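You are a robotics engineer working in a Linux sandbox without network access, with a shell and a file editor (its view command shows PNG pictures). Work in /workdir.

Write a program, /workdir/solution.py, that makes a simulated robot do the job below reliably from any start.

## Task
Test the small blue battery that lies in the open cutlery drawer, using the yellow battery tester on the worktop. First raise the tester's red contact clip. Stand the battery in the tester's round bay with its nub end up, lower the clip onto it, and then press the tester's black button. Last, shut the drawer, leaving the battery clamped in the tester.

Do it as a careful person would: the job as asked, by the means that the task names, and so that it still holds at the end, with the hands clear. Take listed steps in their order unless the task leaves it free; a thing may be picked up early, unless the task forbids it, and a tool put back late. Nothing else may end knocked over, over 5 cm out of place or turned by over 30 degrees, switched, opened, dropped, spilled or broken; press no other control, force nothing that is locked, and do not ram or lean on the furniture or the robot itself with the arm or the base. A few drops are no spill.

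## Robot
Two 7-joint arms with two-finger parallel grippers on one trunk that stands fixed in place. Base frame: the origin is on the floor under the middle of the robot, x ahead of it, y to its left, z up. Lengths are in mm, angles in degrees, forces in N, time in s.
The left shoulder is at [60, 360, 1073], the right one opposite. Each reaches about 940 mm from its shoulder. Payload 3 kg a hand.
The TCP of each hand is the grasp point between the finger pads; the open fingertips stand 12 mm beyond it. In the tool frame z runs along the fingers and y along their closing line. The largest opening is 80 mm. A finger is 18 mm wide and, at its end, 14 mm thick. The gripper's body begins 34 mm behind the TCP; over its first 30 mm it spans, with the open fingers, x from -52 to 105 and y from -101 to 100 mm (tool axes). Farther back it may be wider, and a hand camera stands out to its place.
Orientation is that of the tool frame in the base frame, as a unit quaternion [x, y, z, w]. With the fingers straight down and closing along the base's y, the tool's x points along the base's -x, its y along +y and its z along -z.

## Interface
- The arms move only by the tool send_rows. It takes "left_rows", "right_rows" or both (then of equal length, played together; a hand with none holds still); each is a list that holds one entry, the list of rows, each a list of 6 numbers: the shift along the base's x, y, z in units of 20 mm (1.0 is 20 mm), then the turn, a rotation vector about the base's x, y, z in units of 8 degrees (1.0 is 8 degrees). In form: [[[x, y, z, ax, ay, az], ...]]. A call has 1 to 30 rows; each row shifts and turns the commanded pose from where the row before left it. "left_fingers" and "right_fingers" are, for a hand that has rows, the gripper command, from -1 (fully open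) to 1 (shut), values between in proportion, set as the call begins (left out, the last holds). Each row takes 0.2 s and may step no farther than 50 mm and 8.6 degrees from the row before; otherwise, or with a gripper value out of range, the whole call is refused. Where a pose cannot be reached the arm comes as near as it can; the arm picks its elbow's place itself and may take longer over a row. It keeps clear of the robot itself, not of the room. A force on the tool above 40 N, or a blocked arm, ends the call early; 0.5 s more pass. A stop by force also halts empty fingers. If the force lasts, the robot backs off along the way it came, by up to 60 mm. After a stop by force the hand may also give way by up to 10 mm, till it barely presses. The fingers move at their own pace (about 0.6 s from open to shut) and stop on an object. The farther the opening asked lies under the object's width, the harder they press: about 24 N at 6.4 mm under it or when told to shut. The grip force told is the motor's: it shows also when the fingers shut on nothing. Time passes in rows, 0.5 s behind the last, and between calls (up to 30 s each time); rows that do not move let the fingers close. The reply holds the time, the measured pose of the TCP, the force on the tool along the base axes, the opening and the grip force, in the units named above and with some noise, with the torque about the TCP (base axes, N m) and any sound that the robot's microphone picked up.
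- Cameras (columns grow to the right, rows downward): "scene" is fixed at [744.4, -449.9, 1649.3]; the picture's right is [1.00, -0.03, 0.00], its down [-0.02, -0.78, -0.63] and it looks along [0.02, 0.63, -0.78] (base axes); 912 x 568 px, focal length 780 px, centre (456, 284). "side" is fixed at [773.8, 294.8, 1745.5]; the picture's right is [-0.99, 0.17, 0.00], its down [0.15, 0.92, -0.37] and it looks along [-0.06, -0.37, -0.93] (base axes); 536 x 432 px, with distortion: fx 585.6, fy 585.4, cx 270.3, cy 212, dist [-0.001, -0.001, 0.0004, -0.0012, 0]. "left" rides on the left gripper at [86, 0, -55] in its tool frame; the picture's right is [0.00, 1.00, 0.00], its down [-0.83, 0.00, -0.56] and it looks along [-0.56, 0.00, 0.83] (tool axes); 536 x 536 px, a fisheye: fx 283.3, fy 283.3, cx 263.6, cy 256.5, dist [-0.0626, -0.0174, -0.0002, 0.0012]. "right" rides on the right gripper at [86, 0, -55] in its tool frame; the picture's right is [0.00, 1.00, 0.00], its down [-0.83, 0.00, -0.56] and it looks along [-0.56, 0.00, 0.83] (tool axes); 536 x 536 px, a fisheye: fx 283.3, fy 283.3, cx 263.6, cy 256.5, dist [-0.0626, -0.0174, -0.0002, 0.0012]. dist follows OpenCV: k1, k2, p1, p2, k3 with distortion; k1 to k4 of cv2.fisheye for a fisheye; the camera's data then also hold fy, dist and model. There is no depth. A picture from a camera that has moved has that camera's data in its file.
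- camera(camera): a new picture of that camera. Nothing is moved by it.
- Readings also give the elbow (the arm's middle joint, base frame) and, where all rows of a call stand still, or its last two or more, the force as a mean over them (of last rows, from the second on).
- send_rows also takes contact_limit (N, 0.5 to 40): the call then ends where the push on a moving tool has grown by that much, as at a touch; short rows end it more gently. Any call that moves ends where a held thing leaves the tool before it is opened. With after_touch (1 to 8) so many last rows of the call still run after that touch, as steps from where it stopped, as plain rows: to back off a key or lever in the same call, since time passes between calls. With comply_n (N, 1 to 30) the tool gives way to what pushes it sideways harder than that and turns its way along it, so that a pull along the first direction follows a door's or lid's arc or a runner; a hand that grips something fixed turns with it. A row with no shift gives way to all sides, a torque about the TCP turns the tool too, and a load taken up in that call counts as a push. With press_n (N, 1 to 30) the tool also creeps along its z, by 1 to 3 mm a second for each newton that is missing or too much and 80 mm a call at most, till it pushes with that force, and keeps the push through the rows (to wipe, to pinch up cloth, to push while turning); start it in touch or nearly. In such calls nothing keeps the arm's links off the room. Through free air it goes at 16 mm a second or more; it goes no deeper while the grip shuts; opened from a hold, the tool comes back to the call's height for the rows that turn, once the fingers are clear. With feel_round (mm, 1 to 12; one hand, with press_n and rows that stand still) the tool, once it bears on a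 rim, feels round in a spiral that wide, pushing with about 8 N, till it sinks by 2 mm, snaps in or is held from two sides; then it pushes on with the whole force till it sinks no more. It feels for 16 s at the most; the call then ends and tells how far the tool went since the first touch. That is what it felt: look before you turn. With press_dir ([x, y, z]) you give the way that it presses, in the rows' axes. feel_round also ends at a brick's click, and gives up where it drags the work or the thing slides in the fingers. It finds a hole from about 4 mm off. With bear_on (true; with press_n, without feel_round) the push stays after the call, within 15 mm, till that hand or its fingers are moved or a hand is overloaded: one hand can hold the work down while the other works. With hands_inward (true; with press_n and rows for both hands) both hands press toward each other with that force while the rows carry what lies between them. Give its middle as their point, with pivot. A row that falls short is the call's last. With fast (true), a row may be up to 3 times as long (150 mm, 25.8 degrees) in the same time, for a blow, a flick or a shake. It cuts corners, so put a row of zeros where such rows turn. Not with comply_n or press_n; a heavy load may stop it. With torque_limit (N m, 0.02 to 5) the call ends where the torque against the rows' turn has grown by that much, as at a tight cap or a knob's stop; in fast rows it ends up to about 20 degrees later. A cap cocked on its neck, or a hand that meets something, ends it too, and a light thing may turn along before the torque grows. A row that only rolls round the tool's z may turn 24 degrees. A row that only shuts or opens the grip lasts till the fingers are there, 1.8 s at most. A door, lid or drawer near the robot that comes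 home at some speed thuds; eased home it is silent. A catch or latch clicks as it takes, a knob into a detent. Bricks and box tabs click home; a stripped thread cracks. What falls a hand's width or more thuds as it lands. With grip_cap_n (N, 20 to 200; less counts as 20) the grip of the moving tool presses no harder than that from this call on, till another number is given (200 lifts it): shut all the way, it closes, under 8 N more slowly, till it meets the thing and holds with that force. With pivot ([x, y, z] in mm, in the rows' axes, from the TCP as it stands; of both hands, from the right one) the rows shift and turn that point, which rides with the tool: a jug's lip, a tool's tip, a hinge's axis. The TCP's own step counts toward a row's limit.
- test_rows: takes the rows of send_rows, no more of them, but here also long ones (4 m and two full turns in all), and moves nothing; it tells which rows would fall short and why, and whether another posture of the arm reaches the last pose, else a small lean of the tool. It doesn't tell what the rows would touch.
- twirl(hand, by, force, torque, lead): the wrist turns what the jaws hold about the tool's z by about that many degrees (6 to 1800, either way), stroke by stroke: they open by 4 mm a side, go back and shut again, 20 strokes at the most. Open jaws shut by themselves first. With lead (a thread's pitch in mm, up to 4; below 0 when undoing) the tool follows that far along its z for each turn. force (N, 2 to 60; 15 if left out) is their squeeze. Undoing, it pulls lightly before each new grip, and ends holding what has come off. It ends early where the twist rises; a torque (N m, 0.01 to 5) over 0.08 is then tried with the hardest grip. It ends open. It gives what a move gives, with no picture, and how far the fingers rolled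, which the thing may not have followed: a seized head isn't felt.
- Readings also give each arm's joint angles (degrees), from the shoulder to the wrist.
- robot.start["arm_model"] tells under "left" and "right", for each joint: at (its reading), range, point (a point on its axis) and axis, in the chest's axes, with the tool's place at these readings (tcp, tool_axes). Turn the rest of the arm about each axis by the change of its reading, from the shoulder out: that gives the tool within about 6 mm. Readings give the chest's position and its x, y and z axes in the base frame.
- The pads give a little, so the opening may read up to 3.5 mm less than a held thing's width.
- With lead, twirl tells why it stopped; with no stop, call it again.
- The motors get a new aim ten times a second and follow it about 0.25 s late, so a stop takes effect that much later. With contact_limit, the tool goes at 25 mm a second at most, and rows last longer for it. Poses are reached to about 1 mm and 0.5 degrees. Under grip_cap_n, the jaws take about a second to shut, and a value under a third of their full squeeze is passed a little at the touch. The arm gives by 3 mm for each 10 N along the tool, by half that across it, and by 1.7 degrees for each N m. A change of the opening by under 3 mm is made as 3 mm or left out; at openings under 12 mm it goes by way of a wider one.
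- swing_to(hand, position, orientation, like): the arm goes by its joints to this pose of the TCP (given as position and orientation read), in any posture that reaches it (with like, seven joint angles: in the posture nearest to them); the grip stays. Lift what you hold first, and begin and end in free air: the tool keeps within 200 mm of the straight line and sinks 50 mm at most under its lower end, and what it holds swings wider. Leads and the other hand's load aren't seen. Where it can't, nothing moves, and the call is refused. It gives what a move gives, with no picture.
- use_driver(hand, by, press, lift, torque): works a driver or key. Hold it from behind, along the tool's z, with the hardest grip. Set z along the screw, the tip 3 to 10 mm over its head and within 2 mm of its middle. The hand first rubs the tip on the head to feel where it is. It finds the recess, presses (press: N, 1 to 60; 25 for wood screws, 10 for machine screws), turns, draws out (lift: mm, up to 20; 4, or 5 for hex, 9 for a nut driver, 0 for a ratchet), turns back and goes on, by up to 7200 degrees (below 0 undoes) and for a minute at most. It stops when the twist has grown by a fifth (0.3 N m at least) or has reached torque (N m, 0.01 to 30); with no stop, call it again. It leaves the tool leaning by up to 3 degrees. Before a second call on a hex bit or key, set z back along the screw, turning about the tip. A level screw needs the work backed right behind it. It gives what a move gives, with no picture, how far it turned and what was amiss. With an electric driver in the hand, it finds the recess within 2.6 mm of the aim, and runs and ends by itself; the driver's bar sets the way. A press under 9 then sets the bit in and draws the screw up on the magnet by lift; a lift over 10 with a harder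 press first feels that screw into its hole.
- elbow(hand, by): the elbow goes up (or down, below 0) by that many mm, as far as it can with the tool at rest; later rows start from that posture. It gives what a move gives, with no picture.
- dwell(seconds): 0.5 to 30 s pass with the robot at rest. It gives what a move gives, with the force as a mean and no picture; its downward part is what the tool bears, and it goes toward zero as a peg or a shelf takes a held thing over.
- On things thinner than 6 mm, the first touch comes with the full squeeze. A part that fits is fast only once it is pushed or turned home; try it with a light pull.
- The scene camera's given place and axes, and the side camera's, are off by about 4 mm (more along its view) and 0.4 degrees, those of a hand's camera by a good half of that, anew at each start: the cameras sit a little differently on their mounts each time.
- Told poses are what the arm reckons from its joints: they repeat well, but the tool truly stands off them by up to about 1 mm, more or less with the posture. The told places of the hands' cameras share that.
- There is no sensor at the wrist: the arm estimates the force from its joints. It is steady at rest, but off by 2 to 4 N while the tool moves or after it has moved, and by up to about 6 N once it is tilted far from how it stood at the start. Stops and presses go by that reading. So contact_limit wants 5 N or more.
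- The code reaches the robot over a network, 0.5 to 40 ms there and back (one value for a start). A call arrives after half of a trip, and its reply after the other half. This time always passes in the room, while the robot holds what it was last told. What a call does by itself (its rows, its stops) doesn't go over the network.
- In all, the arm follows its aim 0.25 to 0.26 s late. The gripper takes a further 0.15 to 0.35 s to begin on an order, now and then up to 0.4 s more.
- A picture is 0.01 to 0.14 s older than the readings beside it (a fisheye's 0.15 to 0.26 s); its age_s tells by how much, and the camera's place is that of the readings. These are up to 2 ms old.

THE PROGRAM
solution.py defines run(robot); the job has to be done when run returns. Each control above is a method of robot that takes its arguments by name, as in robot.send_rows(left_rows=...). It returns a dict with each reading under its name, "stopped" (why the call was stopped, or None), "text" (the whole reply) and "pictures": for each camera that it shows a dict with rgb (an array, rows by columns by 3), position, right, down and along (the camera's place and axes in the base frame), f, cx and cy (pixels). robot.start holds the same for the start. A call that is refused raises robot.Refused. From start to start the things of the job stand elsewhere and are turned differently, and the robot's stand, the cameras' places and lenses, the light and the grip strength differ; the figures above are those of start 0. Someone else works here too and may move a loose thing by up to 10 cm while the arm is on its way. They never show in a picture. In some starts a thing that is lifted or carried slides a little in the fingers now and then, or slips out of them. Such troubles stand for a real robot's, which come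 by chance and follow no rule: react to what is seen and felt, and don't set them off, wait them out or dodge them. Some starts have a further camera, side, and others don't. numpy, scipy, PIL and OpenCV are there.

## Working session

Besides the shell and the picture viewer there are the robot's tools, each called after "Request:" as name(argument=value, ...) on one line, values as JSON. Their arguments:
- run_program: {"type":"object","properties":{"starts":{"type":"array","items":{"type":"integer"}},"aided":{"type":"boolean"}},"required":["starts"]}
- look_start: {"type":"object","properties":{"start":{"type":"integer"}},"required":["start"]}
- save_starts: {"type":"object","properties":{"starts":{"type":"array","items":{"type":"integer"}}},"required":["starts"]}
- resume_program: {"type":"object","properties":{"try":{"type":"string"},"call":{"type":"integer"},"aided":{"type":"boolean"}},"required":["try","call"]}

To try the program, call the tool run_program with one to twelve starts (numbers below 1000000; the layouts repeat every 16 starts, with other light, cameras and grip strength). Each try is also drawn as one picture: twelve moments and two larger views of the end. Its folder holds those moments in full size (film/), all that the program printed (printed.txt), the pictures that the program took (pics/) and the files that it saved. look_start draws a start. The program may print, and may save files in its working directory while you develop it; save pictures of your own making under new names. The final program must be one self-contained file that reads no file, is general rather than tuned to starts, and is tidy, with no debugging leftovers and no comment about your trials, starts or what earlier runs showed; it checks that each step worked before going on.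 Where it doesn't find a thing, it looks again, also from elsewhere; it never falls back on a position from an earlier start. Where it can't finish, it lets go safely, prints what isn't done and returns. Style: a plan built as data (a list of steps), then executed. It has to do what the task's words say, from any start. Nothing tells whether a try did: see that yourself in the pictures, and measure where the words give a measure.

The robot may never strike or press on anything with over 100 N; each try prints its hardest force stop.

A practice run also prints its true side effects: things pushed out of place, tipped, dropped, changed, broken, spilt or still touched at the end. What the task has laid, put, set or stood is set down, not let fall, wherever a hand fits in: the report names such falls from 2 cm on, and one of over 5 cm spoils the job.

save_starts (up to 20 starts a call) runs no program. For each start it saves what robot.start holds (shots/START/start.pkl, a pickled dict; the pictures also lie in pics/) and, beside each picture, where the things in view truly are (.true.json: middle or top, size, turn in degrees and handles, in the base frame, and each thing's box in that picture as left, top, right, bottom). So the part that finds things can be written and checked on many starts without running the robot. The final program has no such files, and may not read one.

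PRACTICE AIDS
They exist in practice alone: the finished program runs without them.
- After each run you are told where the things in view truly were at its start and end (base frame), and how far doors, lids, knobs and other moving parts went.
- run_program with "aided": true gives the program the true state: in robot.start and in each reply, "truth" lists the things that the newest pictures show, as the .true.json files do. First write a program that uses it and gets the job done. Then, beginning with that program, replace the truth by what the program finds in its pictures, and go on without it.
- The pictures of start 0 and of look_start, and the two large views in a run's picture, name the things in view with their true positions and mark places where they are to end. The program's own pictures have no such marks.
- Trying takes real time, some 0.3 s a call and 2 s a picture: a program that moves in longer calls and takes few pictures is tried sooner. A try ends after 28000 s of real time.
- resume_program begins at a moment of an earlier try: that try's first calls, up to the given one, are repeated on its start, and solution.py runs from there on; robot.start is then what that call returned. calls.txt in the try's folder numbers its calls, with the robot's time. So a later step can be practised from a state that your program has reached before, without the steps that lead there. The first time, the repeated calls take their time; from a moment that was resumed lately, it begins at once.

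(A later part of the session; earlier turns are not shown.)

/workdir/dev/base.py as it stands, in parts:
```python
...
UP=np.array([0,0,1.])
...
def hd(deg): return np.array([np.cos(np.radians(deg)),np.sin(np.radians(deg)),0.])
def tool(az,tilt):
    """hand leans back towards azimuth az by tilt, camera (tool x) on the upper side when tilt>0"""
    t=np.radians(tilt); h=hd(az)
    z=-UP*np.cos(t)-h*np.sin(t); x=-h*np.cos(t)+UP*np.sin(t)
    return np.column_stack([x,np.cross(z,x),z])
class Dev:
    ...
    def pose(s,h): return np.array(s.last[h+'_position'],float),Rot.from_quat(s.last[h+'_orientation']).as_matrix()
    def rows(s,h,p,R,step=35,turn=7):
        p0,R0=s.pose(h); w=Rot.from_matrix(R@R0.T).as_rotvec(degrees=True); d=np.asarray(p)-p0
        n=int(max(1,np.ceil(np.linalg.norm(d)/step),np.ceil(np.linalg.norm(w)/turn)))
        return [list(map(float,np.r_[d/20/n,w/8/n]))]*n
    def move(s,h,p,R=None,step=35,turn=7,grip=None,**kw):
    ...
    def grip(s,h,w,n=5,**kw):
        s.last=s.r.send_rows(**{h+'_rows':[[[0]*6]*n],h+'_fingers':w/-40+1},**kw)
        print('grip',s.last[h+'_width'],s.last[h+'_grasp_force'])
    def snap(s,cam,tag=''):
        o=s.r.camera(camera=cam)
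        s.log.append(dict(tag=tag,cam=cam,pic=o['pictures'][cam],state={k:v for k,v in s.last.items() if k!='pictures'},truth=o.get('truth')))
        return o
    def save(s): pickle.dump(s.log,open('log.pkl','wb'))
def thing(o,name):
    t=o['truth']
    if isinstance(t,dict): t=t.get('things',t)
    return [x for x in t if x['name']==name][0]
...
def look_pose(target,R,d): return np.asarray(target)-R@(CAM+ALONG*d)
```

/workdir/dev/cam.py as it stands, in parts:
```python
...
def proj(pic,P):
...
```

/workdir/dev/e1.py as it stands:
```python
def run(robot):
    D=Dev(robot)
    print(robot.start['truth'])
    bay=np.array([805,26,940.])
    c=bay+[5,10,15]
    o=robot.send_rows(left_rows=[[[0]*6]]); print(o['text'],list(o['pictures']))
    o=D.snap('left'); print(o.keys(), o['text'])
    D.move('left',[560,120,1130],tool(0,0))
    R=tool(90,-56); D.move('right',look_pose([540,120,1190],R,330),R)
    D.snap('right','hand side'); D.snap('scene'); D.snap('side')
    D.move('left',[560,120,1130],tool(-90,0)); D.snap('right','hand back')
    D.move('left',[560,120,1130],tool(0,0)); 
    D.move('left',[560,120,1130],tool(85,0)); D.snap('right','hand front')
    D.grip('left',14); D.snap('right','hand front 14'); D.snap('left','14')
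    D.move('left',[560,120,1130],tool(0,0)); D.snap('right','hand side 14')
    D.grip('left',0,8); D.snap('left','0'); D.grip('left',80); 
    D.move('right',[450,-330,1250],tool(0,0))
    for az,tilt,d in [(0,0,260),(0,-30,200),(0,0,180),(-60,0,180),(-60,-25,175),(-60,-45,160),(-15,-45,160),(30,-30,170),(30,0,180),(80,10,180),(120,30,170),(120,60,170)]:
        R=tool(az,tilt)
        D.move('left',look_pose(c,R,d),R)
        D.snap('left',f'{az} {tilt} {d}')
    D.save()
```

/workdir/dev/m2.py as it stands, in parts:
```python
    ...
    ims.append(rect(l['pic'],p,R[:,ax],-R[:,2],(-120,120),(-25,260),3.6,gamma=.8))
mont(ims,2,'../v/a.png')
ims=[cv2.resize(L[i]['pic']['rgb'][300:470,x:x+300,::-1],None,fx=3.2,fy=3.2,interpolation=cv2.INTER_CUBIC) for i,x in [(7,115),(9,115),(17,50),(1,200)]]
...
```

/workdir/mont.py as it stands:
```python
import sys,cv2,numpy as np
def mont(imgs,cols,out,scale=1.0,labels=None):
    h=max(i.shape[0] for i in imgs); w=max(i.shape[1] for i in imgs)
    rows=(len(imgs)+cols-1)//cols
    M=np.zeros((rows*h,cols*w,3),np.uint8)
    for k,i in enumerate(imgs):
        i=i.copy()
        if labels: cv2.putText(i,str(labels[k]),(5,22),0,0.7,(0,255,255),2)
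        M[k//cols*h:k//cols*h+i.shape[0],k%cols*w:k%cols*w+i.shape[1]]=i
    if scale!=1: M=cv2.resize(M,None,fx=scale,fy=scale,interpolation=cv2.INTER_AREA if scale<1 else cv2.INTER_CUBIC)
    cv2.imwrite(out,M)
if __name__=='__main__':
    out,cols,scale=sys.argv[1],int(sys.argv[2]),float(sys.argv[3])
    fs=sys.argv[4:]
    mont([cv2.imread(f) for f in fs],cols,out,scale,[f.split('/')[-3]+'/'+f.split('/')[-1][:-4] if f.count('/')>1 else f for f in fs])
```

View /workdir/v/a.png

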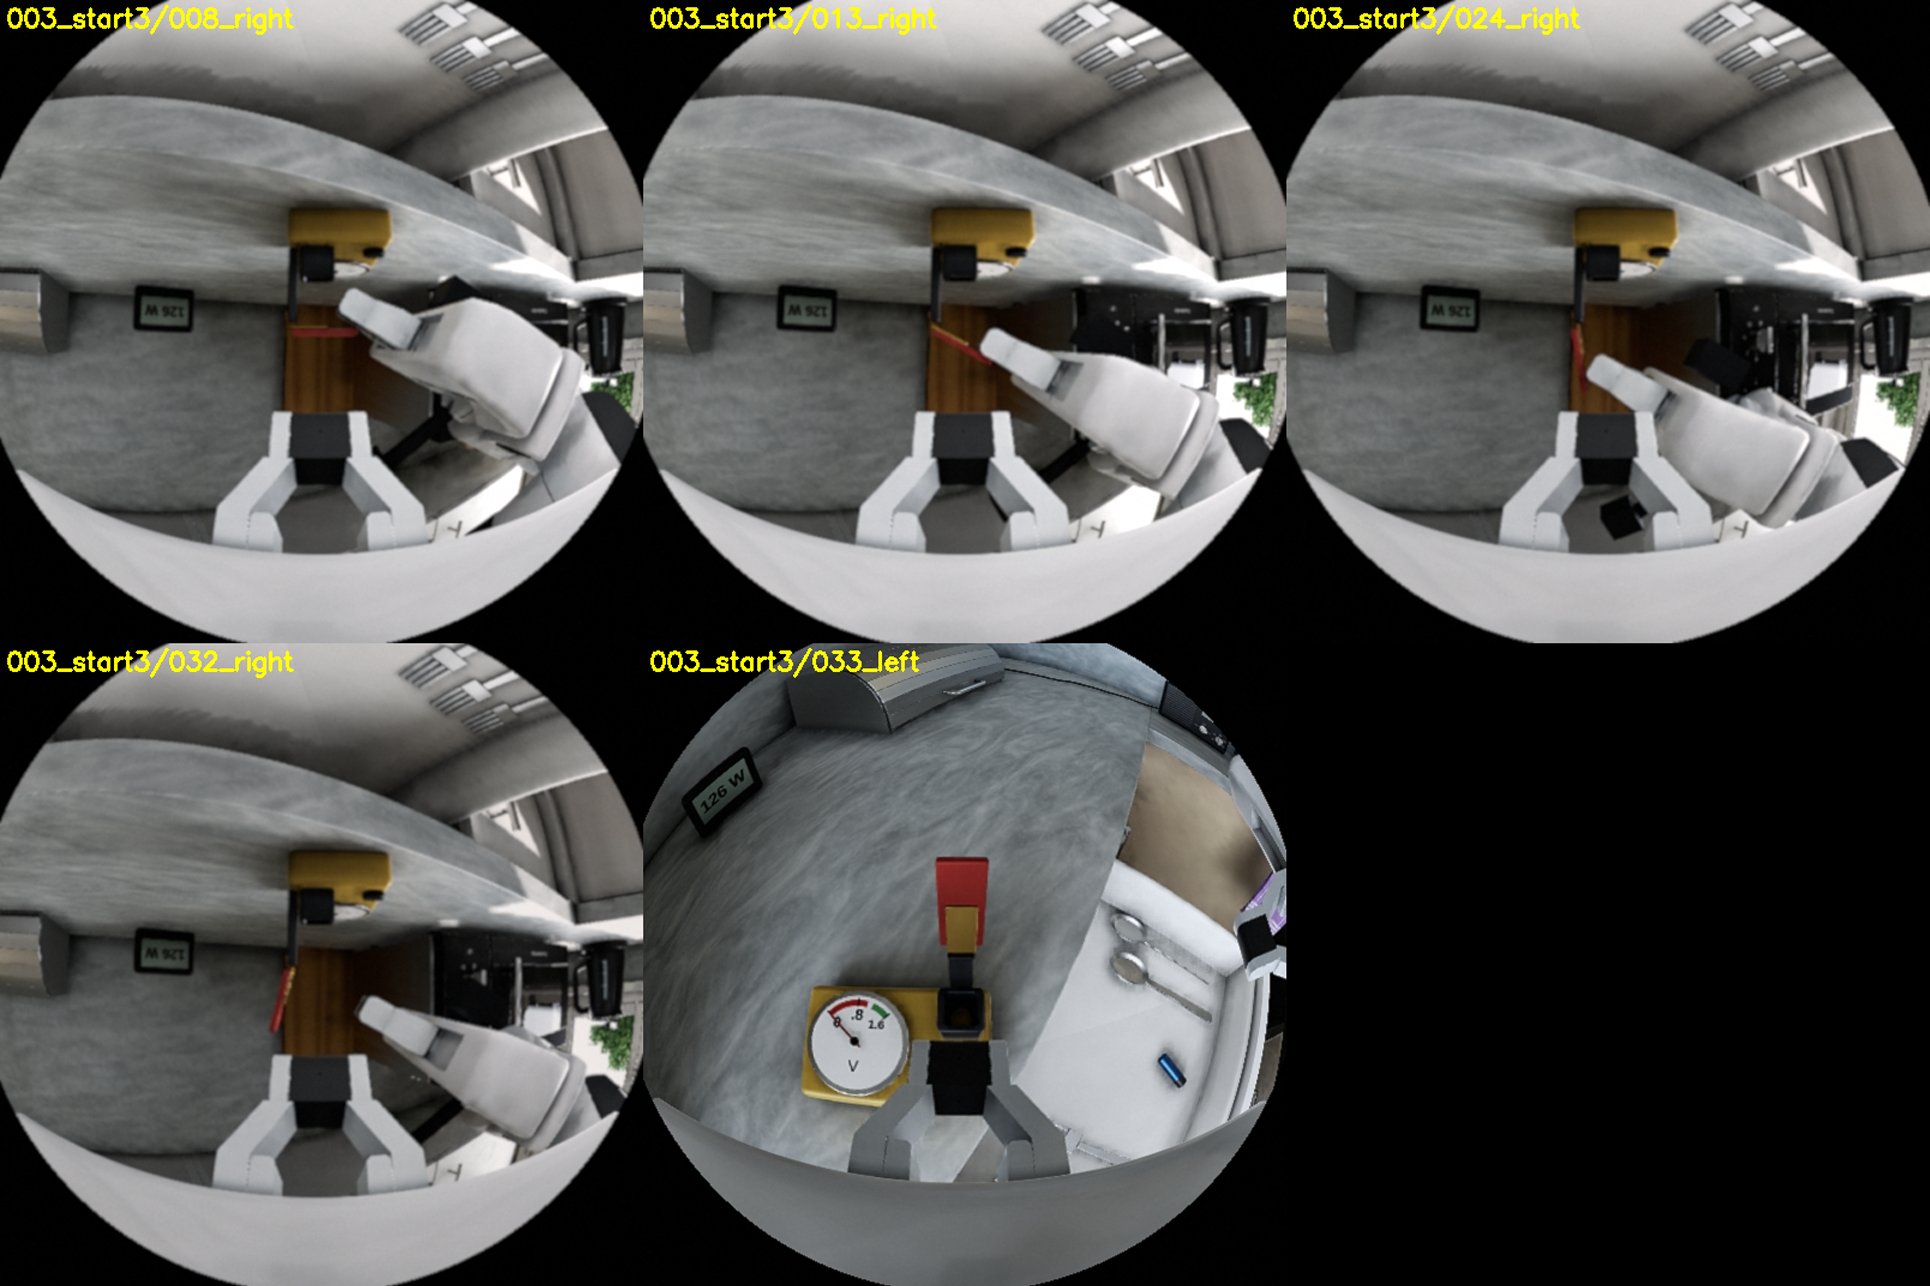

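```bash
cd /workdir; cat > dev/e3.py <<'E'
def path(D,h,poses,**kw):
    p0,R0=D.pose(h); rows=[]
    for p,R in poses:
        w=Rot.from_matrix(R@R0.T).as_rotvec(degrees=True); rows.append(list(map(float,np.r_[(p-p0)/20,w/8]))); p0,R0=p,R
    while rows:
        D.last=D.r.send_rows(**{h+'_rows':[rows[:30]]},**kw); rows=rows[30:]
        if D.last['stopped']: break
    print('path',D.last['stopped'],D.pose(h)[0],D.pose(h)[0]-p0,D.last[h+'_force'],D.last[h+'_width'],D.last[h+'_joint angles'],[l for l in D.last['text'].split('\n') if not l.startswith(('left','right','chest','time'))])
def state(D,cam='right',tag=''):
    o=D.snap(cam,tag)
    print('   ',[(t['name'][-6:],t.get('now',t.get('centre',t.get('top'))),t.get('yaw'),t.get('tilt')) for t in o['truth'] if 'tester' in t['name'] or 'cell' in t['name'] or 'top drawer' in t['name']])
    return o
def turn(D,h,a,b,p1,n=26):
    p0=D.pose(h)[0]
    path(D,h,[(p0+(p1-p0)*t,tool(a[0]+(b[0]-a[0])*t,a[1]+(b[1]-a[1])*t)) for t in np.linspace(0,1,n+1)[1:]])
def run(robot):
    D=Dev(robot)
    bay=np.array([805,26,940.]); o=bay-30*UP; u=hd(30); v=hd(120)
    T=lambda a,b,c:o+a*u+b*v+c*UP
    D.move('right',[480,-330,1150],tool(30,-30))
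    c=np.array([577,-66,785.])
    turn(D,'left',(120,60),(-21,0),c+120*UP)
    state(D,'left','over cell')
    D.move('left',c+30*UP,grip=30); state(D,'left','near cell')
    D.move('left',c+12*UP)
    D.move('left',c+0*UP,step=1,contact_limit=5); print(D.last['text'])
    D.move('left',D.pose('left')[0]+1.0*UP)
    D.grip('left',0,7); state(D,'left','held'); z=D.pose('left')[0][2]
    spot=np.array([635,-50,z])
    D.move('left',D.pose('left')[0]+25*UP); D.move('left',spot+25*UP,tool(-90,0)); state(D,'left','held2')
    D.move('left',spot+4*UP); D.move('left',spot); D.grip('left',30); D.move('left',spot+60*UP); 
    c=np.array(thing(state(D,'left','laid'),'alkaline cell')['centre'])
    turn(D,'left',(-90,0),(90,45),c+80*UP+20*hd(90))
    t=thing(state(D,'left','pre'),'alkaline cell'); c=np.array(t['centre']); n=hd(t['yaw'])
    R=tool(t['yaw'],45); g=c+15*n+8.5*UP
    D.move('left',g+20*UP,R); state(D,'left','pre2'); D.move('left',g+5*UP,R)
    D.move('left',g-5*UP,R,step=1,contact_limit=5)
    D.move('left',D.pose('left')[0]+1.0*UP,R)
    D.grip('left',0,7); t=thing(state(D,'left','held'),'alkaline cell')
    p,Q=D.pose('left'); foot=Q.T@(np.array(t['centre'])-25*hd(t['yaw'])-p); print(foot)
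    D.move('left',p+40*UP,R); state(D,'left','lifted')
    turn(D,'left',(90,45),(-60,-45),np.array([690,60,1000.]))
    state(D,'left','up')
    R=tool(-60,-45); D.move('left',T(0,40,70)-R@foot,R); D.move('left',T(0,0,56)-R@foot,R); D.move('left',T(0,0,56)-R@foot,R)
    Rr=tool(30,-50); D.move('right',look_pose(T(0,0,70),Rr,230),Rr,grip=0)
    state(D,'left','hover');state(D,'right','hover')
    D.move('left',T(0,0,27)-R@foot,R,step=1,contact_limit=5)
    state(D,'left','in');state(D,'right','in')
    D.save()
E
cat dev/base.py dev/e3.py > solution.py
```

```text
(no output)
```

Request:
resume_program(try="003_start3", call=27, aided=true)

```text
start 3: the program crashed; ended at 63 s after 30 calls; force stops 4, the hardest at 46 N; side effects: none; picture: runs/004_start3/film.png
truly, at the start (base frame, mm): battery tester contact clip middle [803.0, 29.0, 993.0], turned to -0.0 degrees (shut 0.0, open 110.0); alkaline cell middle [577.0, -66.0, 785.0], turned 159.0 degrees; battery tester bay top [805.0, 26.0, 940.0], turned -150.0 degrees; battery tester button middle [785.0, 60.0, 939.0], slid to -0.0 (shut 0.0, open 2.0); galley top drawer middle [678.0, -41.0, 792.0], slid to 300.0 (shut 0.0, open 377.0); microwave power dial middle [901.0, 367.0, 1094.0], turned to 180.0 degrees (shut 0.0, open 180.0); microwave timer dial middle [901.0, 367.0, 1002.0], turned to 0.0 degrees (shut 0.0, open 300.0); battery tester needle middle [856.0, 66.0, 940.0], turned to 0.0 degrees (shut 0.0, open 96.0); battery tester middle [830.0, 58.0, 948.0], turned -150.0 degrees; microwave door middle [883.0, 583.0, 1044.0], turned to 0.0 degrees (shut 0.0, open 100.0); fork middle [622.0, 132.0, 780.0], turned -92.0 degrees; fork middle [625.0, 92.0, 780.0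], turned -91.0 degrees
truly, at the end (base frame, mm): battery tester contact clip middle [818.0, 3.0, 1009.0], turned to 110.0 degrees (shut 0.0, open 110.0); alkaline cell middle [584.0, -65.0, 785.0], turned 159.0 degrees; battery tester bay top [805.0, 24.0, 940.0], turned -149.0 degrees; battery tester button middle [785.0, 58.0, 939.0], slid to -0.0 (shut 0.0, open 2.0); galley top drawer middle [685.0, -41.0, 792.0], slid to 292.9 (shut 0.0, open 377.0); fork middle [624.0, 51.0, 780.0], turned -91.0 degrees; dessert spoon middle [624.0, -158.0, 783.0], turned -89.0 degrees; fork middle [632.0, 92.0, 780.0], turned -91.0 degrees; dessert spoon middle [641.0, -211.0, 783.0], turned -89.0 degrees; fork middle [629.0, 132.0, 780.0], turned -92.0 degrees; battery tester middle [830.0, 57.0, 948.0], turned -149.0 degrees
truly, parts that move: battery tester contact clip turns from 0 (shut) to 110 (open) degrees: -0 at the start, -0 to 110 on the way, 110 at the end; battery tester button slides from 0 (shut) to 2 (open) mm: -0 at the start, -0 to -0 on the way, -0 at the end; galley top drawer slides from 0 (shut) to 377 (open) mm: 300 at the start, 292.9 to 300.2 on the way, 292.9 at the end; microwave power dial turns from 0 (shut) to 180 (open) degrees: 180 at the start, 180 to 180 on the way, 180 at the end; microwave timer dial turns from 0 (shut) to 300 (open) degrees: 0 at the start, 0 to 0 on the way, 0 at the end; battery tester needle turns from 0 (shut) to 96 (open) degrees: 0 at the start, 0 to 0 on the way, 0 at the end; microwave door turns from 0 (shut) to 100 (open) degrees: 0 at the start, 0 to 0 on the way, 0 at the end; galley second drawer slides from 0 (shut) to 377 (open) mm: 0 at the start, 0 to 0 on the way, 0 at the end
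12.42 54.  ] 43.65 F [0.3, 0.4, 2.3] w 30.0 0.1 J [12.9, 36.9, 30.3, 108.8, 106.9, 5.5, 41.7]
STOP stopped in row 2 (left hand): the force on the tool changed by as much as was asked; the commanded pose now lies on the row's line, as far along as the tool got
left t 57.9 at [580.9 -47.  852.7] err [14.9  12.62 64.2 ] 43.38 F [-0.3, 0.0, 0.6] w 30.0 0.0 J [12.9, 36.9, 30.2, 108.7, 107.5, 5.4, 41.2]
STOP stopped in row 3 (left hand): the force on the tool passed its limit at 40 N (the readings are from after the stop); the commanded pose is now the measured one
left t 58.9 at [581.  -46.5 852.9] err [ 0.1  0.5 -0.8] 35.98 F [-2.4, 0.3, 4.3] w 30.0 0.2 J [20.2, 36.0, 22.5, 105.7, 127.5, 4.0, 30.2]
grip 0.0 27.9
    [('t clip', 110.0, None, None), ('e cell', [584.0, -65.0, 785.0], 159.0, 7), ('er bay', [805.0, 24.0, 940.0], -149.0, None), ('button', -0.0, None, None), ('drawer', 292.9, None, None), ('tester', [830.0, 57.0, 948.0], -149.0, 0), ('needle', 0.0, None, None)]
[-22.12  -4.87  74.54]
left t 63.0 at [582.2 -46.4 893.9] err [ 0.1 -1.1  1. ] 0.18 F [-1.0, -0.4, 1.4] w 0.0 27.9 J [72.6, 40.1, -32.6, 97.4, 164.5, -8.0, 47.4]
    [('t clip', 110.0, None, None), ('e cell', [584.0, -65.0, 785.0], 159.0, 7), ('er bay', [805.0, 24.0, 940.0], -149.0, None), ('button', -0.0, None, None), ('drawer', 292.9, None, None), ('tester', [830.0, 57.0, 948.0], -149.0, 0), ('needle', 0.0, None, None)]
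Traceback (most recent call last):
  File "solution.py", line 83, in run
    turn(D,'left',(90,45),(-60,-45),np.array([690,60,1000.]))
    ~~~~^^^^^^^^^^^^^^^^^^^^^^^^^^^^^^^^^^^^^^^^^^^^^^^^^^^^^
  File "solution.py", line 56, in turn
    path(D,h,[(p0+(p1-p0)*t,tool(a[0]+(b[0]-a[0])*t,a[1]+(b[1]-a[1])*t)) for t in np.linspace(0,1,n+1)[1:]])
    ~~~~^^^^^^^^^^^^^^^^^^^^^^^^^^^^^^^^^^^^^^^^^^^^^^^^^^^^^^^^^^^^^^^^^^^^^^^^^^^^^^^^^^^^^^^^^^^^^^^^^^^^
  File "solution.py", line 47, in path
    D.last=D.r.send_rows(**{h+'_rows':[rows[:30]]},**kw); rows=rows[30:]
           ~~~~~~~~~~~~~^^^^^^^^^^^^^^^^^^^^^^^^^^^^^^^^
Refused: row 1 steps farther than a row can; nothing moved
```

```bash
cd /workdir; cut -c1-420 runs/004_start3/printed.txt | grep -v '^right_\|^chest\|^left_' | head -40
```

```text
right t 28.5 at [ 480.5 -329.3 1150.2] err [0.5 0.7 0.2] 0.22 F [1.6, 1.3, -1.4] w 0.0 27.0 J [-135.6, 50.6, 139.9, 151.3, -28.1, 44.1, -6.0]
path None [576.8 -65.4 905.3] [-0.2  0.6  0.3] [1.3, -1.2, 0.8] 0.0 [28.2, 32.2, 12.8, 99.0, -8.8, 49.6, 23.9] []
    [('t clip', 110.0, None, None), ('e cell', [577.0, -66.0, 785.0], 159.0, 0), ('er bay', [805.0, 24.0, 940.0], -149.0, None), ('button', -0.0, None, None), ('drawer', 300.0, None, None), ('tester', [830.0, 57.0, 948.0], -149.0, 0), ('needle', 0.0, None, None)]
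STOP stopped in row 3 (left hand): the force on the tool passed its limit at 40 N (the readings are from after the stop); the commanded pose is now the measured one
left t 35.7 at [576.2 -65.3 816. ] err [-0.8  0.7  1. ] 0.63 F [0.4, -1.1, 2.7] w 30.0 0.1 J [29.5, 41.2, 11.0, 98.3, -10.8, 41.8, 25.1]
    [('t clip', 110.0, None, None), ('e cell', [577.0, -65.0, 785.0], 159.0, 9), ('er bay', [805.0, 24.0, 940.0], -149.0, None), ('button', -0.0, None, None), ('drawer', 300.2, None, None), ('tester', [830.0, 57.0, 948.0], -149.0, 0), ('needle', 0.0, None, None)]
left t 36.4 at [576.8 -65.5 811. ] err [-0.2  0.5 14. ] 2.94 F [-4.4, 7.8, 30.0] w 30.0 0.0 J [28.8, 43.1, 11.8, 95.4, -9.7, 45.6, 23.3]
STOP stopped in row 5 (left hand): the force on the tool changed by as much as was asked; the commanded pose now lies on the row's line, as far along as the tool got
left t 37.9 at [576.4 -65.  809.7] err [-0.6  1.  24.7] 0.81 F [1.8, -0.3, 0.8] w 30.0 0.2 J [28.7, 43.4, 12.0, 94.8, -9.4, 46.8, 23.0]
time_s: 37.9
left joints allow a turn about the tool's z of: [260.0, -130.0]
stops so far: 1, the hardest at 40 N
stopped in row 5 (left hand): the force on the tool changed by as much as was asked; the commanded pose now lies on the row's line, as far along as the tool got
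left t 38.6 at [576.6 -65.3 810.9] err [ 0.2 -0.3  0.2] 0.26 F [1.0, -1.3, 0.7] w 30.0 0.0 J [28.7, 43.2, 12.0, 95.0, -9.6, 46.4, 23.1]
grip 0.0 27.9
    [('t clip', 110.0, None, None), ('e cell', [580.0, -65.0, 785.0], 159.0, 9), ('er bay', [805.0, 24.0, 940.0], -149.0, None), ('button', -0.0, None, None), ('drawer', 296.8, None, None), ('tester', [830.0, 57.0, 948.0], -149.0, 0), ('needle', 0.0, None, None)]
left t 41.7 at [576.4 -64.9 835.4] err [-0.3  0.4 -0.5] 0.0 F [1.3, -1.2, 0.5] w 0.0 27.9 J [28.4, 40.5, 12.4, 95.7, -9.1, 48.4, 22.9]
left t 44.2 at [635.8 -50.8 837.1] err [ 0.8 -0.8  1.2] 0.36 F [0.9, -0.3, 2.3] w 0.0 27.9 J [17.2, 47.2, 22.8, 87.2, -21.9, 50.2, -42.8]
    [('t clip', 110.0, None, None), ('e cell', [580.0, -65.0, 785.0], 159.0, 9), ('er bay', [805.0, 24.0, 940.0], -149.0, None), ('button', -0.0, None, None), ('drawer', 296.8, None, None), ('tester', [830.0, 57.0, 948.0], -149.0, 0), ('needle', 0.0, None, None)]
left t 45.1 at [634.7 -50.2 814.9] err [-0.3 -0.2  0. ] 0.24 F [0.7, -1.2, 1.0] w 0.0 27.9 J [17.6, 49.1, 22.0, 87.2, -22.5, 48.2, -42.2]
left t 45.8 at [635.  -49.8 810.5] err [ 0.   0.2 -0.4] 0.0 F [0.9, -0.1, 1.5] w 0.0 27.3 J [17.8, 49.7, 21.8, 86.9, -22.6, 47.9, -42.2]
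grip 30.0 0.2
left t 48.7 at [634.6 -49.8 870.8] err [-0.4  0.2 -0.1] 0.0 F [0.6, -0.7, 0.9] w 30.0 0.1 J [16.5, 43.7, 23.7, 88.0, -20.5, 52.8, -43.2]
    [('t clip', 110.0, None, None), ('e cell', [580.0, -65.0, 785.0], 159.0, 9), ('er bay', [805.0, 24.0, 940.0], -149.0, None), ('button', -0.0, None, None), ('drawer', 296.8, None, None), ('tester', [830.0, 57.0, 948.0], -149.0, 0), ('needle', 0.0, None, None)]
path None [580.6 -44.1 866.1] [0.6 0.9 1.1] [1.0, -0.4, 2.0] 30.0 [12.7, 33.1, 23.3, 112.6, 66.8, 27.3, 61.3] ['stops so far: 1, the hardest at 40 N']
    [('t clip', 110.0, None, None), ('e cell', [580.0, -65.0, 785.0], 159.0, 9), ('er bay', [805.0, 24.0, 940.0], -149.0, None), ('button', -0.0, None, None), ('drawer', 296.8, None, None), ('tester', [830.0, 57.0, 948.0], -149.0, 0), ('needle', 0.0, None, None)]
STOP stopped in row 5 (left hand): the force on the tool passed its limit at 40 N (the readings are from after the stop); the commanded pose is now the measured one
left t 55.8 at [577.2 -48.6 851.5] err [11.2  11.02 38.  ] 50.82 F [0.3, -0.2, 1.7] w 30.0 0.1 J [12.1, 35.8, 29.6, 111.9, 90.7, 10.8, 52.4]
    [('t clip', 110.0, None, None), ('e cell', [581.0, -65.0, 785.0], 159.0, 9), ('er bay', [805.0, 24.0, 940.0], -149.0, None), ('button', -0.0, None, None), ('drawer', 296.5, None, None), ('tester', [830.0, 57.0, 948.0], -149.0, 0), ('needle', 0.0, None, None)]
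STOP stopped in row 3 (left hand): the force on the tool passed its limit at 46 N (the readings are from after the stop); the commanded pose is now the measured one
left t 56.9 at [580.  -47.2 852.5] err [14.   12.42 54.  ] 43.65 F [0.3, 0.4, 2.3] w 30.0 0.1 J [12.9, 36.9, 30.3, 108.8, 106.9, 5.5, 41.7]
STOP stopped in row 2 (left hand): the force on the tool changed by as much as was asked; the commanded pose now lies on the row's line, as far along as the tool got
left t 57.9 at [580.9 -47.  852.7] err [14.9  12.62 64.2 ] 43.38 F [-0.3, 0.0, 0.6] w 30.0 0.0 J [12.9, 36.9, 30.2, 108.7, 107.5, 5.4, 41.2]
STOP stopped in row 3 (left hand): the force on the tool passed its limit at 40 N (the readings are from after the stop); the commanded pose is now the measured one
left t 58.9 at [581.  -46.5 852.9] err [ 0.1  0.5 -0.8] 35.98 F [-2.4, 0.3, 4.3] w 30.0 0.2 J [20.2, 36.0, 22.5, 105.7, 127.5, 4.0, 30.2]
grip 0.0 27.9
    [('t clip', 110.0, None, None), ('e cell', [584.0, -65.0, 785.0], 159.0, 7), ('er bay', [805.0, 24.0, 940.0], -149.0, None), ('button', -0.0, None, None), ('drawer', 292.9, None, None), ('tester', [830.0, 57.0, 948.0], -149.0, 0), ('needle', 0.0, None, None)]
[-22.12  -4.87  74.54]
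left t 63.0 at [582.2 -46.4 893.9] err [ 0.1 -1.1  1. ] 0.18 F [-1.0, -0.4, 1.4] w 0.0 27.9 J [72.6, 40.1, -32.6, 97.4, 164.5, -8.0, 47.4]
    [('t clip', 110.0, None, None), ('e cell', [584.0, -65.0, 785.0], 159.0, 7), ('er bay', [805.0, 24.0, 940.0], -149.0, None), ('button', -0.0, None, None), ('drawer', 292.9, None, None), ('tester', [830.0, 57.0, 948.0], -149.0, 0), ('needle', 0.0, None, None)]
```

View /workdir/runs/004_start3/film.png

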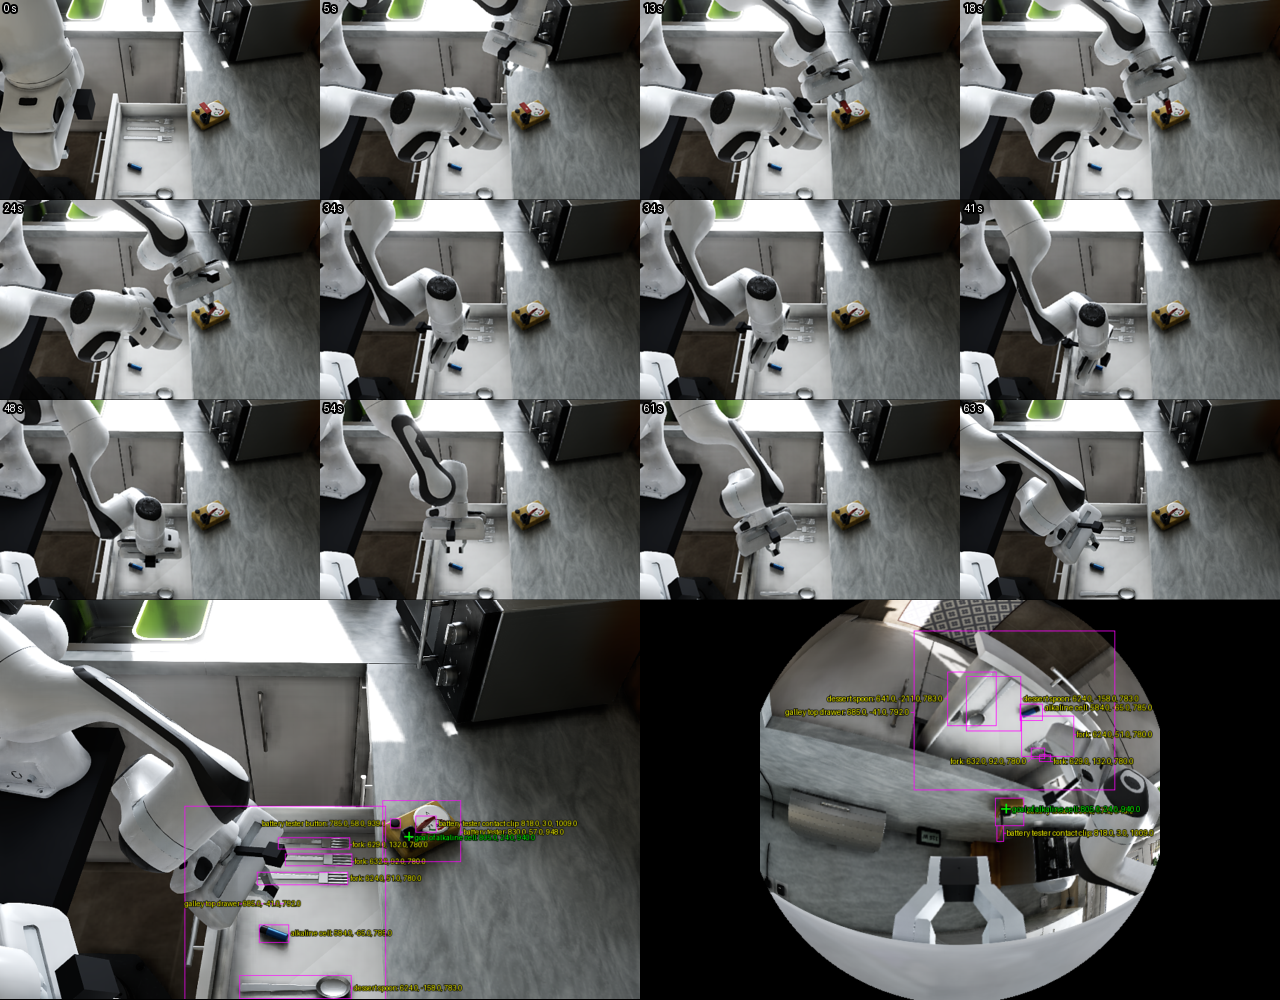

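```bash
cd /workdir/dev; cat > truth.py <<'E'
import json,glob,pickle,numpy as np
def load(s):
    d=pickle.load(open(f'/workdir/shots/{s}/start.pkl','rb')); T={}
    for f in glob.glob(f'/workdir/shots/{s}/pics/*.true.json'):
        for t in json.load(open(f))['things']: T[t['name']]=t
    return d,T
E
cat > m3.py <<'E'
from cam import *
from truth import load
from scipy.ndimage import map_coordinates
xs=np.arange(420,830,1.);ys=np.arange(-260,260,1.);zs=np.arange(930,700,-1.)
A=np.zeros((len(zs),len(xs)));B=np.zeros((len(zs),len(ys)));NA=A+1e-3;NB=B+1e-3
for s in range(16):
    d,T=load(s); c=T['galley top drawer']['centre']; off=np.array([c[0]-678,c[1],0])
    for k,pic in d['pictures'].items():
        g=cv2.GaussianBlur(np.log(pic['rgb'].mean(2).astype(np.float32)+20),(0,0),.6)
        gx=cv2.Sobel(g,-1,1,0)/8;gy=cv2.Sobel(g,-1,0,1)/8
        def score(P,t):
            uv=proj(pic,P+off).astype(np.float32); tt=proj(pic,P+off+t)-uv; tt/=np.linalg.norm(tt,axis=-1,keepdims=True)
            a=cv2.remap(gx,uv[...,0],uv[...,1],1);b=cv2.remap(gy,uv[...,0],uv[...,1],1)
            return a*tt[...,1]-b*tt[...,0]
        X,Z=np.meshgrid(xs,zs); A+=np.minimum(abs(np.mean([score(np.stack([X,X*0+y,Z],-1),[0,1,0]) for y in np.linspace(-90,90,10)],0)),.05)
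        Y,Z=np.meshgrid(ys,zs); B+=np.minimum(abs(np.mean([score(np.stack([Y*0+x,Y,Z],-1),[1,0,0]) for x in np.linspace(520,730,10)],0)),.05)
def show(A,xs):
    im=cv2.applyColorMap(cv2.resize((A/A.max()*255).astype(np.uint8),None,fx=3.6,fy=3.6,interpolation=cv2.INTER_CUBIC),cv2.COLORMAP_INFERNO)
    from scipy.ndimage import maximum_filter
    for i,j in zip(*np.nonzero((A==maximum_filter(A,7))&(A>.42*A.max()))):
        cv2.putText(im,f'{xs[j]:.0f},{zs[i]:.0f}',(int(j*3.6),int(i*3.6)),0,.45,(0,255,0),1); print(xs[j],zs[i],round(A[i,j]/A.max(),2))
    return im
mont([show(A,xs),show(B,ys)],1,'../v/a.png')
E
python3 m3.py | tr '\n' ';'
```

```text
484.0 930.0 0.62;505.0 930.0 0.73;781.0 930.0 0.43;802.0 930.0 0.42;827.0 930.0 0.48;445.0 929.0 0.52;439.0 928.0 0.42;760.0 928.0 0.48;466.0 925.0 0.64;459.0 924.0 0.52;489.0 923.0 0.66;475.0 922.0 0.58;768.0 922.0 0.44;524.0 921.0 0.62;438.0 920.0 0.46;501.0 916.0 0.79;489.0 915.0 0.65;476.0 914.0 0.61;518.0 912.0 0.68;439.0 911.0 0.44;813.0 910.0 0.44;780.0 909.0 0.49;455.0 908.0 0.58;488.0 908.0 0.65;475.0 906.0 0.63;785.0 905.0 0.49;444.0 904.0 0.48;762.0 902.0 0.53;462.0 901.0 0.57;516.0 901.0 0.72;454.0 899.0 0.6;792.0 897.0 0.49;530.0 888.0 0.52;453.0 883.0 0.65;796.0 883.0 0.44;470.0 881.0 0.62;779.0 881.0 0.47;527.0 880.0 0.51;752.0 879.0 0.45;479.0 877.0 0.9;457.0 876.0 0.69;535.0 876.0 0.51;504.0 874.0 0.95;471.0 873.0 0.63;479.0 872.0 0.91;533.0 870.0 0.53;762.0 869.0 0.53;787.0 868.0 0.42;471.0 867.0 0.64;521.0 865.0 0.57;501.0 864.0 0.98;443.0 862.0 0.6;527.0 860.0 0.57;518.0 858.0 0.58;472.0 857.0 0.72;501.0 857.0 0.99;795.0 857.0 0.42;451.0 854.0 0.78;501.0 853.0 0.98;472.0 848.0 0.71;522.0 842.0 0.62;475.0 839.0 0.71;499.0 835.0 0.87;451.0 832.0 0.91;476.0 825.0 0.69;446.0 824.0 0.96;452.0 824.0 0.96;501.0 824.0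 0.81;512.0 821.0 0.85;453.0 819.0 0.97;531.0 819.0 0.55;446.0 815.0 0.97;450.0 812.0 1.0;474.0 812.0 0.69;520.0 812.0 0.64;514.0 810.0 0.87;510.0 808.0 0.85;445.0 807.0 0.99;496.0 804.0 0.69;514.0 803.0 0.84;446.0 801.0 0.99;445.0 797.0 0.98;478.0 794.0 0.76;510.0 793.0 0.81;510.0 788.0 0.8;475.0 783.0 0.75;508.0 782.0 0.81;473.0 778.0 0.73;437.0 777.0 0.87;444.0 777.0 0.85;448.0 775.0 0.83;477.0 774.0 0.74;509.0 773.0 0.78;503.0 769.0 0.8;452.0 767.0 0.81;509.0 766.0 0.8;436.0 765.0 0.78;476.0 763.0 0.76;452.0 762.0 0.8;446.0 761.0 0.82;509.0 759.0 0.8;477.0 758.0 0.74;463.0 757.0 0.6;527.0 756.0 0.54;437.0 753.0 0.77;446.0 752.0 0.81;477.0 752.0 0.73;424.0 751.0 0.69;487.0 746.0 0.61;450.0 745.0 0.81;478.0 744.0 0.73;433.0 743.0 0.75;421.0 741.0 0.68;508.0 741.0 0.77;515.0 741.0 0.7;477.0 738.0 0.72;487.0 738.0 0.63;462.0 737.0 0.62;420.0 736.0 0.69;470.0 736.0 0.62;441.0 735.0 0.83;449.0 735.0 0.82;516.0 735.0 0.7;537.0 733.0 0.44;449.0 731.0 0.82;526.0 731.0 0.49;475.0 728.0 0.68;493.0 728.0 0.65;432.0 727.0 0.74;462.0 727.0 0.6;516.0 727.0 0.71;536.0 727.0 0.43;441.0 725.0 0.82;498.0 722.0 0.65;494.0 721.0 0.65;430.0 720.0 0.72;538.0 718.0 0.42;422.0 717.0 0.64;487.0 717.0 0.66;458.0 715.0 0.6;498.0 715.0 0.65;470.0 713.0 0.7;478.0 713.0 0.72;444.0 712.0 0.83;487.0 712.0 0.67;421.0 709.0 0.65;440.0 701.0 0.81;468.0 701.0 0.68;478.0 701.0 0.67;485.0 701.0 0.69;497.0 701.0 0.68;508.0 701.0 0.63;516.0 701.0 0.63;-169.0 930.0 0.47;-135.0 930.0 0.43;-20.0 930.0 0.44;111.0 930.0 0.48;168.0 930.0 0.52;198.0 930.0 0.5;-185.0 929.0 0.42;-149.0 929.0 0.43;90.0 929.0 0.46;105.0 929.0 0.45;124.0 929.0 0.59;212.0 929.0 0.44;-117.0 928.0 0.43;96.0 928.0 0.42;217.0 928.0 0.45;76.0 927.0 0.49;155.0 927.0 0.47;-196.0 926.0 0.46;-23.0 926.0 0.45;151.0 926.0 0.48;180.0 926.0 0.49;-126.0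 925.0 0.47;-12.0 925.0 0.44;85.0 925.0 0.5;190.0 925.0 0.55;225.0 925.0 0.44;120.0 924.0 0.58;0.0 922.0 0.45;34.0 922.0 0.42;151.0 922.0 0.48;-165.0 921.0 0.44;-20.0 921.0 0.45;71.0 920.0 0.5;125.0 920.0 0.54;82.0 919.0 0.49;189.0 919.0 0.54;173.0 918.0 0.52;-183.0 917.0 0.48;-174.0 917.0 0.49;-6.0 917.0 0.43;163.0 917.0 0.47;222.0 917.0 0.42;141.0 916.0 0.66;27.0 915.0 0.42;195.0 915.0 0.59;121.0 914.0 0.57;-178.0 913.0 0.5;-137.0 913.0 0.6;76.0 913.0 0.51;182.0 913.0 0.53;203.0 913.0 0.59;-201.0 912.0 0.51;-184.0 911.0 0.52;-167.0 911.0 0.42;125.0 911.0 0.55;171.0 911.0 0.56;-8.0 910.0 0.45;86.0 910.0 0.48;146.0 910.0 0.62;191.0 910.0 0.57;-142.0 909.0 0.59;108.0 908.0 0.52;138.0 908.0 0.61;196.0 908.0 0.57;34.0 907.0 0.42;201.0 906.0 0.59;222.0 906.0 0.42;-184.0 905.0 0.51;153.0 905.0 0.64;183.0 905.0 0.53;72.0 903.0 0.43;90.0 903.0 0.52;-207.0 902.0 0.48;-196.0 902.0 0.53;-151.0 902.0 0.62;-143.0 902.0 0.58;-93.0 901.0 0.42;114.0 901.0 0.55;147.0 901.0 0.64;160.0 901.0 0.65;222.0 901.0 0.43;183.0 900.0 0.55;-188.0 899.0 0.48;90.0 899.0 0.52;152.0 898.0 0.65;174.0 898.0 0.64;-176.0 897.0 0.44;120.0 897.0 0.55;148.0 896.0 0.62;195.0 896.0 0.67;98.0 894.0 0.48;-156.0 893.0 0.63;148.0 892.0 0.62;197.0 892.0 0.68;230.0 892.0 0.44;-98.0 891.0 0.43;112.0 890.0 0.6;78.0 889.0 0.42;-208.0 888.0 0.52;-155.0 888.0 0.61;92.0 888.0 0.48;103.0 888.0 0.52;-196.0 887.0 0.56;-186.0 887.0 0.51;-102.0 887.0 0.43;-165.0 886.0 0.66;142.0 886.0 0.54;161.0 886.0 0.71;228.0 886.0 0.44;-113.0 885.0 0.43;-95.0 885.0 0.42;116.0 884.0 0.6;206.0 884.0 0.64;173.0 883.0 0.82;198.0 883.0 0.65;-165.0 881.0 0.69;-206.0 880.0 0.53;-228.0 879.0 0.45;142.0 879.0 0.55;-110.0 877.0 0.46;122.0 876.0 0.65;191.0 876.0 0.66;218.0 875.0 0.43;-173.0 874.0 0.67;93.0 874.0 0.45;176.0 874.0 0.84;-199.0 873.0 0.64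;102.0 872.0 0.55;108.0 872.0 0.62;-176.0 870.0 0.68;176.0 870.0 0.82;76.0 869.0 0.43;144.0 869.0 0.62;183.0 869.0 0.83;-182.0 868.0 0.71;139.0 868.0 0.63;80.0 865.0 0.43;-182.0 864.0 0.71;117.0 864.0 0.65;139.0 864.0 0.63;166.0 863.0 0.59;132.0 862.0 0.63;230.0 862.0 0.43;-107.0 861.0 0.49;101.0 861.0 0.5;192.0 861.0 0.95;-126.0 859.0 0.55;75.0 859.0 0.48;119.0 859.0 0.63;-115.0 858.0 0.53;154.0 858.0 0.65;186.0 858.0 0.84;113.0 856.0 0.59;198.0 855.0 1.0;-116.0 854.0 0.53;138.0 854.0 0.7;-165.0 853.0 0.46;160.0 853.0 0.65;124.0 852.0 0.66;107.0 850.0 0.54;199.0 850.0 0.99;-135.0 848.0 0.6;128.0 848.0 0.64;138.0 848.0 0.72;89.0 847.0 0.51;-204.0 846.0 0.9;153.0 846.0 0.67;182.0 846.0 0.65;-118.0 845.0 0.54;161.0 845.0 0.64;146.0 844.0 0.67;114.0 843.0 0.61;138.0 843.0 0.71;-143.0 842.0 0.51;85.0 842.0 0.52;106.0 841.0 0.49;-123.0 839.0 0.55;-111.0 839.0 0.52;208.0 839.0 0.81;93.0 838.0 0.54;-88.0 837.0 0.42;118.0 837.0 0.6;147.0 837.0 0.69;215.0 837.0 0.8;-176.0 835.0 0.52;110.0 835.0 0.5;137.0 835.0 0.79;209.0 835.0 0.81;-129.0 834.0 0.54;-110.0 834.0 0.51;126.0 834.0 0.65;87.0 833.0 0.56;168.0 833.0 0.68;-252.0 832.0 0.44;-157.0 831.0 0.62;-88.0 830.0 0.44;213.0 829.0 0.84;100.0 828.0 0.65;130.0 827.0 0.65;180.0 827.0 0.74;-227.0 826.0 0.61;168.0 825.0 0.71;244.0 824.0 0.43;-124.0 823.0 0.62;-109.0 823.0 0.46;77.0 823.0 0.42;157.0 823.0 0.63;129.0 822.0 0.65;138.0 822.0 0.68;63.0 821.0 0.44;-235.0 820.0 0.66;105.0 820.0 0.64;147.0 820.0 0.64;-252.0 819.0 0.53;119.0 819.0 0.54;138.0 818.0 0.68;-103.0 817.0 0.5;164.0 817.0 0.68;106.0 816.0 0.65;236.0 816.0 0.52;-258.0 815.0 0.48;-242.0 815.0 0.65;-164.0 815.0 0.73;90.0 815.0 0.53;98.0 814.0 0.69;184.0 814.0 0.84;-120.0 813.0 0.58;61.0 813.0 0.44;-170.0 812.0 0.71;133.0 812.0 0.64;153.0 811.0 0.6;213.0 811.0 0.68;249.0 811.0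 0.43;-252.0 810.0 0.58;-138.0 810.0 0.43;90.0 810.0 0.53;232.0 809.0 0.56;111.0 808.0 0.58;120.0 808.0 0.6;243.0 807.0 0.51;182.0 806.0 0.86;-179.0 804.0 0.81;141.0 804.0 0.66;-260.0 803.0 0.56;245.0 803.0 0.51;-105.0 801.0 0.6;-179.0 798.0 0.79;110.0 798.0 0.59;-188.0 797.0 0.86;-115.0 797.0 0.71;244.0 797.0 0.5;-168.0 795.0 0.64;154.0 795.0 0.54;194.0 795.0 0.79;130.0 793.0 0.69;178.0 792.0 0.88;258.0 792.0 0.44;172.0 790.0 0.81;-105.0 789.0 0.7;95.0 788.0 0.67;-260.0 787.0 0.46;-192.0 787.0 0.91;125.0 787.0 0.81;250.0 787.0 0.43;134.0 786.0 0.67;-126.0 785.0 0.81;161.0 785.0 0.62;-197.0 782.0 0.92;-167.0 782.0 0.61;256.0 782.0 0.42;87.0 780.0 0.85;128.0 779.0 0.81;82.0 778.0 0.84;206.0 777.0 0.94;-111.0 775.0 0.75;167.0 775.0 0.75;-117.0 774.0 0.78;-204.0 773.0 0.81;82.0 773.0 0.88;92.0 772.0 0.75;-170.0 771.0 0.6;-127.0 771.0 0.68;-113.0 771.0 0.75;134.0 770.0 0.68;199.0 769.0 0.85;217.0 769.0 0.82;173.0 768.0 0.83;-120.0 766.0 0.82;88.0 766.0 0.79;-204.0 765.0 0.78;-189.0 765.0 0.57;-142.0 765.0 0.47;95.0 765.0 0.71;139.0 763.0 0.69;181.0 763.0 0.8;121.0 762.0 0.61;-224.0 758.0 0.65;-184.0 758.0 0.64;-148.0 758.0 0.45;-143.0 758.0 0.47;205.0 758.0 0.93;-130.0 757.0 0.67;110.0 754.0 0.56;-222.0 753.0 0.65;129.0 753.0 0.6;184.0 753.0 0.83;-228.0 752.0 0.65;-186.0 752.0 0.65;-161.0 752.0 0.47;103.0 752.0 0.62;119.0 752.0 0.55;-178.0 751.0 0.6;219.0 751.0 0.73;208.0 749.0 0.89;-228.0 747.0 0.66;104.0 747.0 0.63;161.0 747.0 0.59;-193.0 746.0 0.75;147.0 746.0 0.58;-147.0 745.0 0.48;79.0 745.0 0.55;116.0 745.0 0.57;204.0 745.0 0.88;220.0 745.0 0.73;-159.0 744.0 0.51;-111.0 744.0 0.52;108.0 744.0 0.63;84.0 743.0 0.54;136.0 743.0 0.51;-235.0 742.0 0.69;104.0 742.0 0.63;184.0 741.0 0.74;-241.0 739.0 0.69;-182.0 739.0 0.54;205.0 739.0 0.89;-173.0 738.0 0.54;149.0 738.0 0.57;-147.0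 737.0 0.51;221.0 737.0 0.71;171.0 736.0 0.69;105.0 735.0 0.64;126.0 735.0 0.65;203.0 735.0 0.88;248.0 734.0 0.47;-168.0 733.0 0.57;80.0 733.0 0.52;149.0 732.0 0.56;-158.0 731.0 0.53;-144.0 731.0 0.52;-205.0 730.0 0.82;117.0 730.0 0.62;178.0 730.0 0.63;167.0 729.0 0.67;236.0 729.0 0.58;-251.0 728.0 0.62;-212.0 728.0 0.69;-194.0 728.0 0.58;72.0 728.0 0.45;123.0 727.0 0.67;202.0 727.0 0.85;-160.0 725.0 0.53;-144.0 725.0 0.51;164.0 724.0 0.67;248.0 724.0 0.48;-184.0 723.0 0.63;218.0 722.0 0.67;122.0 721.0 0.66;153.0 721.0 0.55;-194.0 720.0 0.6;-157.0 720.0 0.54;78.0 720.0 0.45;173.0 720.0 0.64;-204.0 719.0 0.68;68.0 719.0 0.43;133.0 719.0 0.54;168.0 718.0 0.67;-260.0 717.0 0.54;-184.0 717.0 0.63;-139.0 717.0 0.49;98.0 716.0 0.43;223.0 716.0 0.65;-249.0 715.0 0.55;109.0 715.0 0.54;201.0 715.0 0.76;-226.0 714.0 0.54;-171.0 714.0 0.62;153.0 714.0 0.57;182.0 714.0 0.68;212.0 714.0 0.68;257.0 714.0 0.48;131.0 713.0 0.57;218.0 712.0 0.65;-230.0 711.0 0.55;-194.0 711.0 0.59;-163.0 711.0 0.55;-255.0 710.0 0.51;169.0 709.0 0.69;231.0 709.0 0.6;-242.0 707.0 0.51;-184.0 707.0 0.63;191.0 707.0 0.64;-226.0 706.0 0.57;-207.0 706.0 0.7;59.0 705.0 0.42;204.0 705.0 0.72;131.0 704.0 0.6;173.0 704.0 0.71;252.0 704.0 0.49;-196.0 703.0 0.59;-186.0 703.0 0.64;178.0 703.0 0.63;214.0 703.0 0.63;220.0 703.0 0.64;238.0 703.0 0.53;-231.0 702.0 0.54;-170.0 702.0 0.6;226.0 702.0 0.58;-249.0 701.0 0.58;103.0 701.0 0.42;139.0 701.0 0.58;144.0 701.0 0.56;186.0 701.0 0.65;194.0 701.0 0.64;
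```

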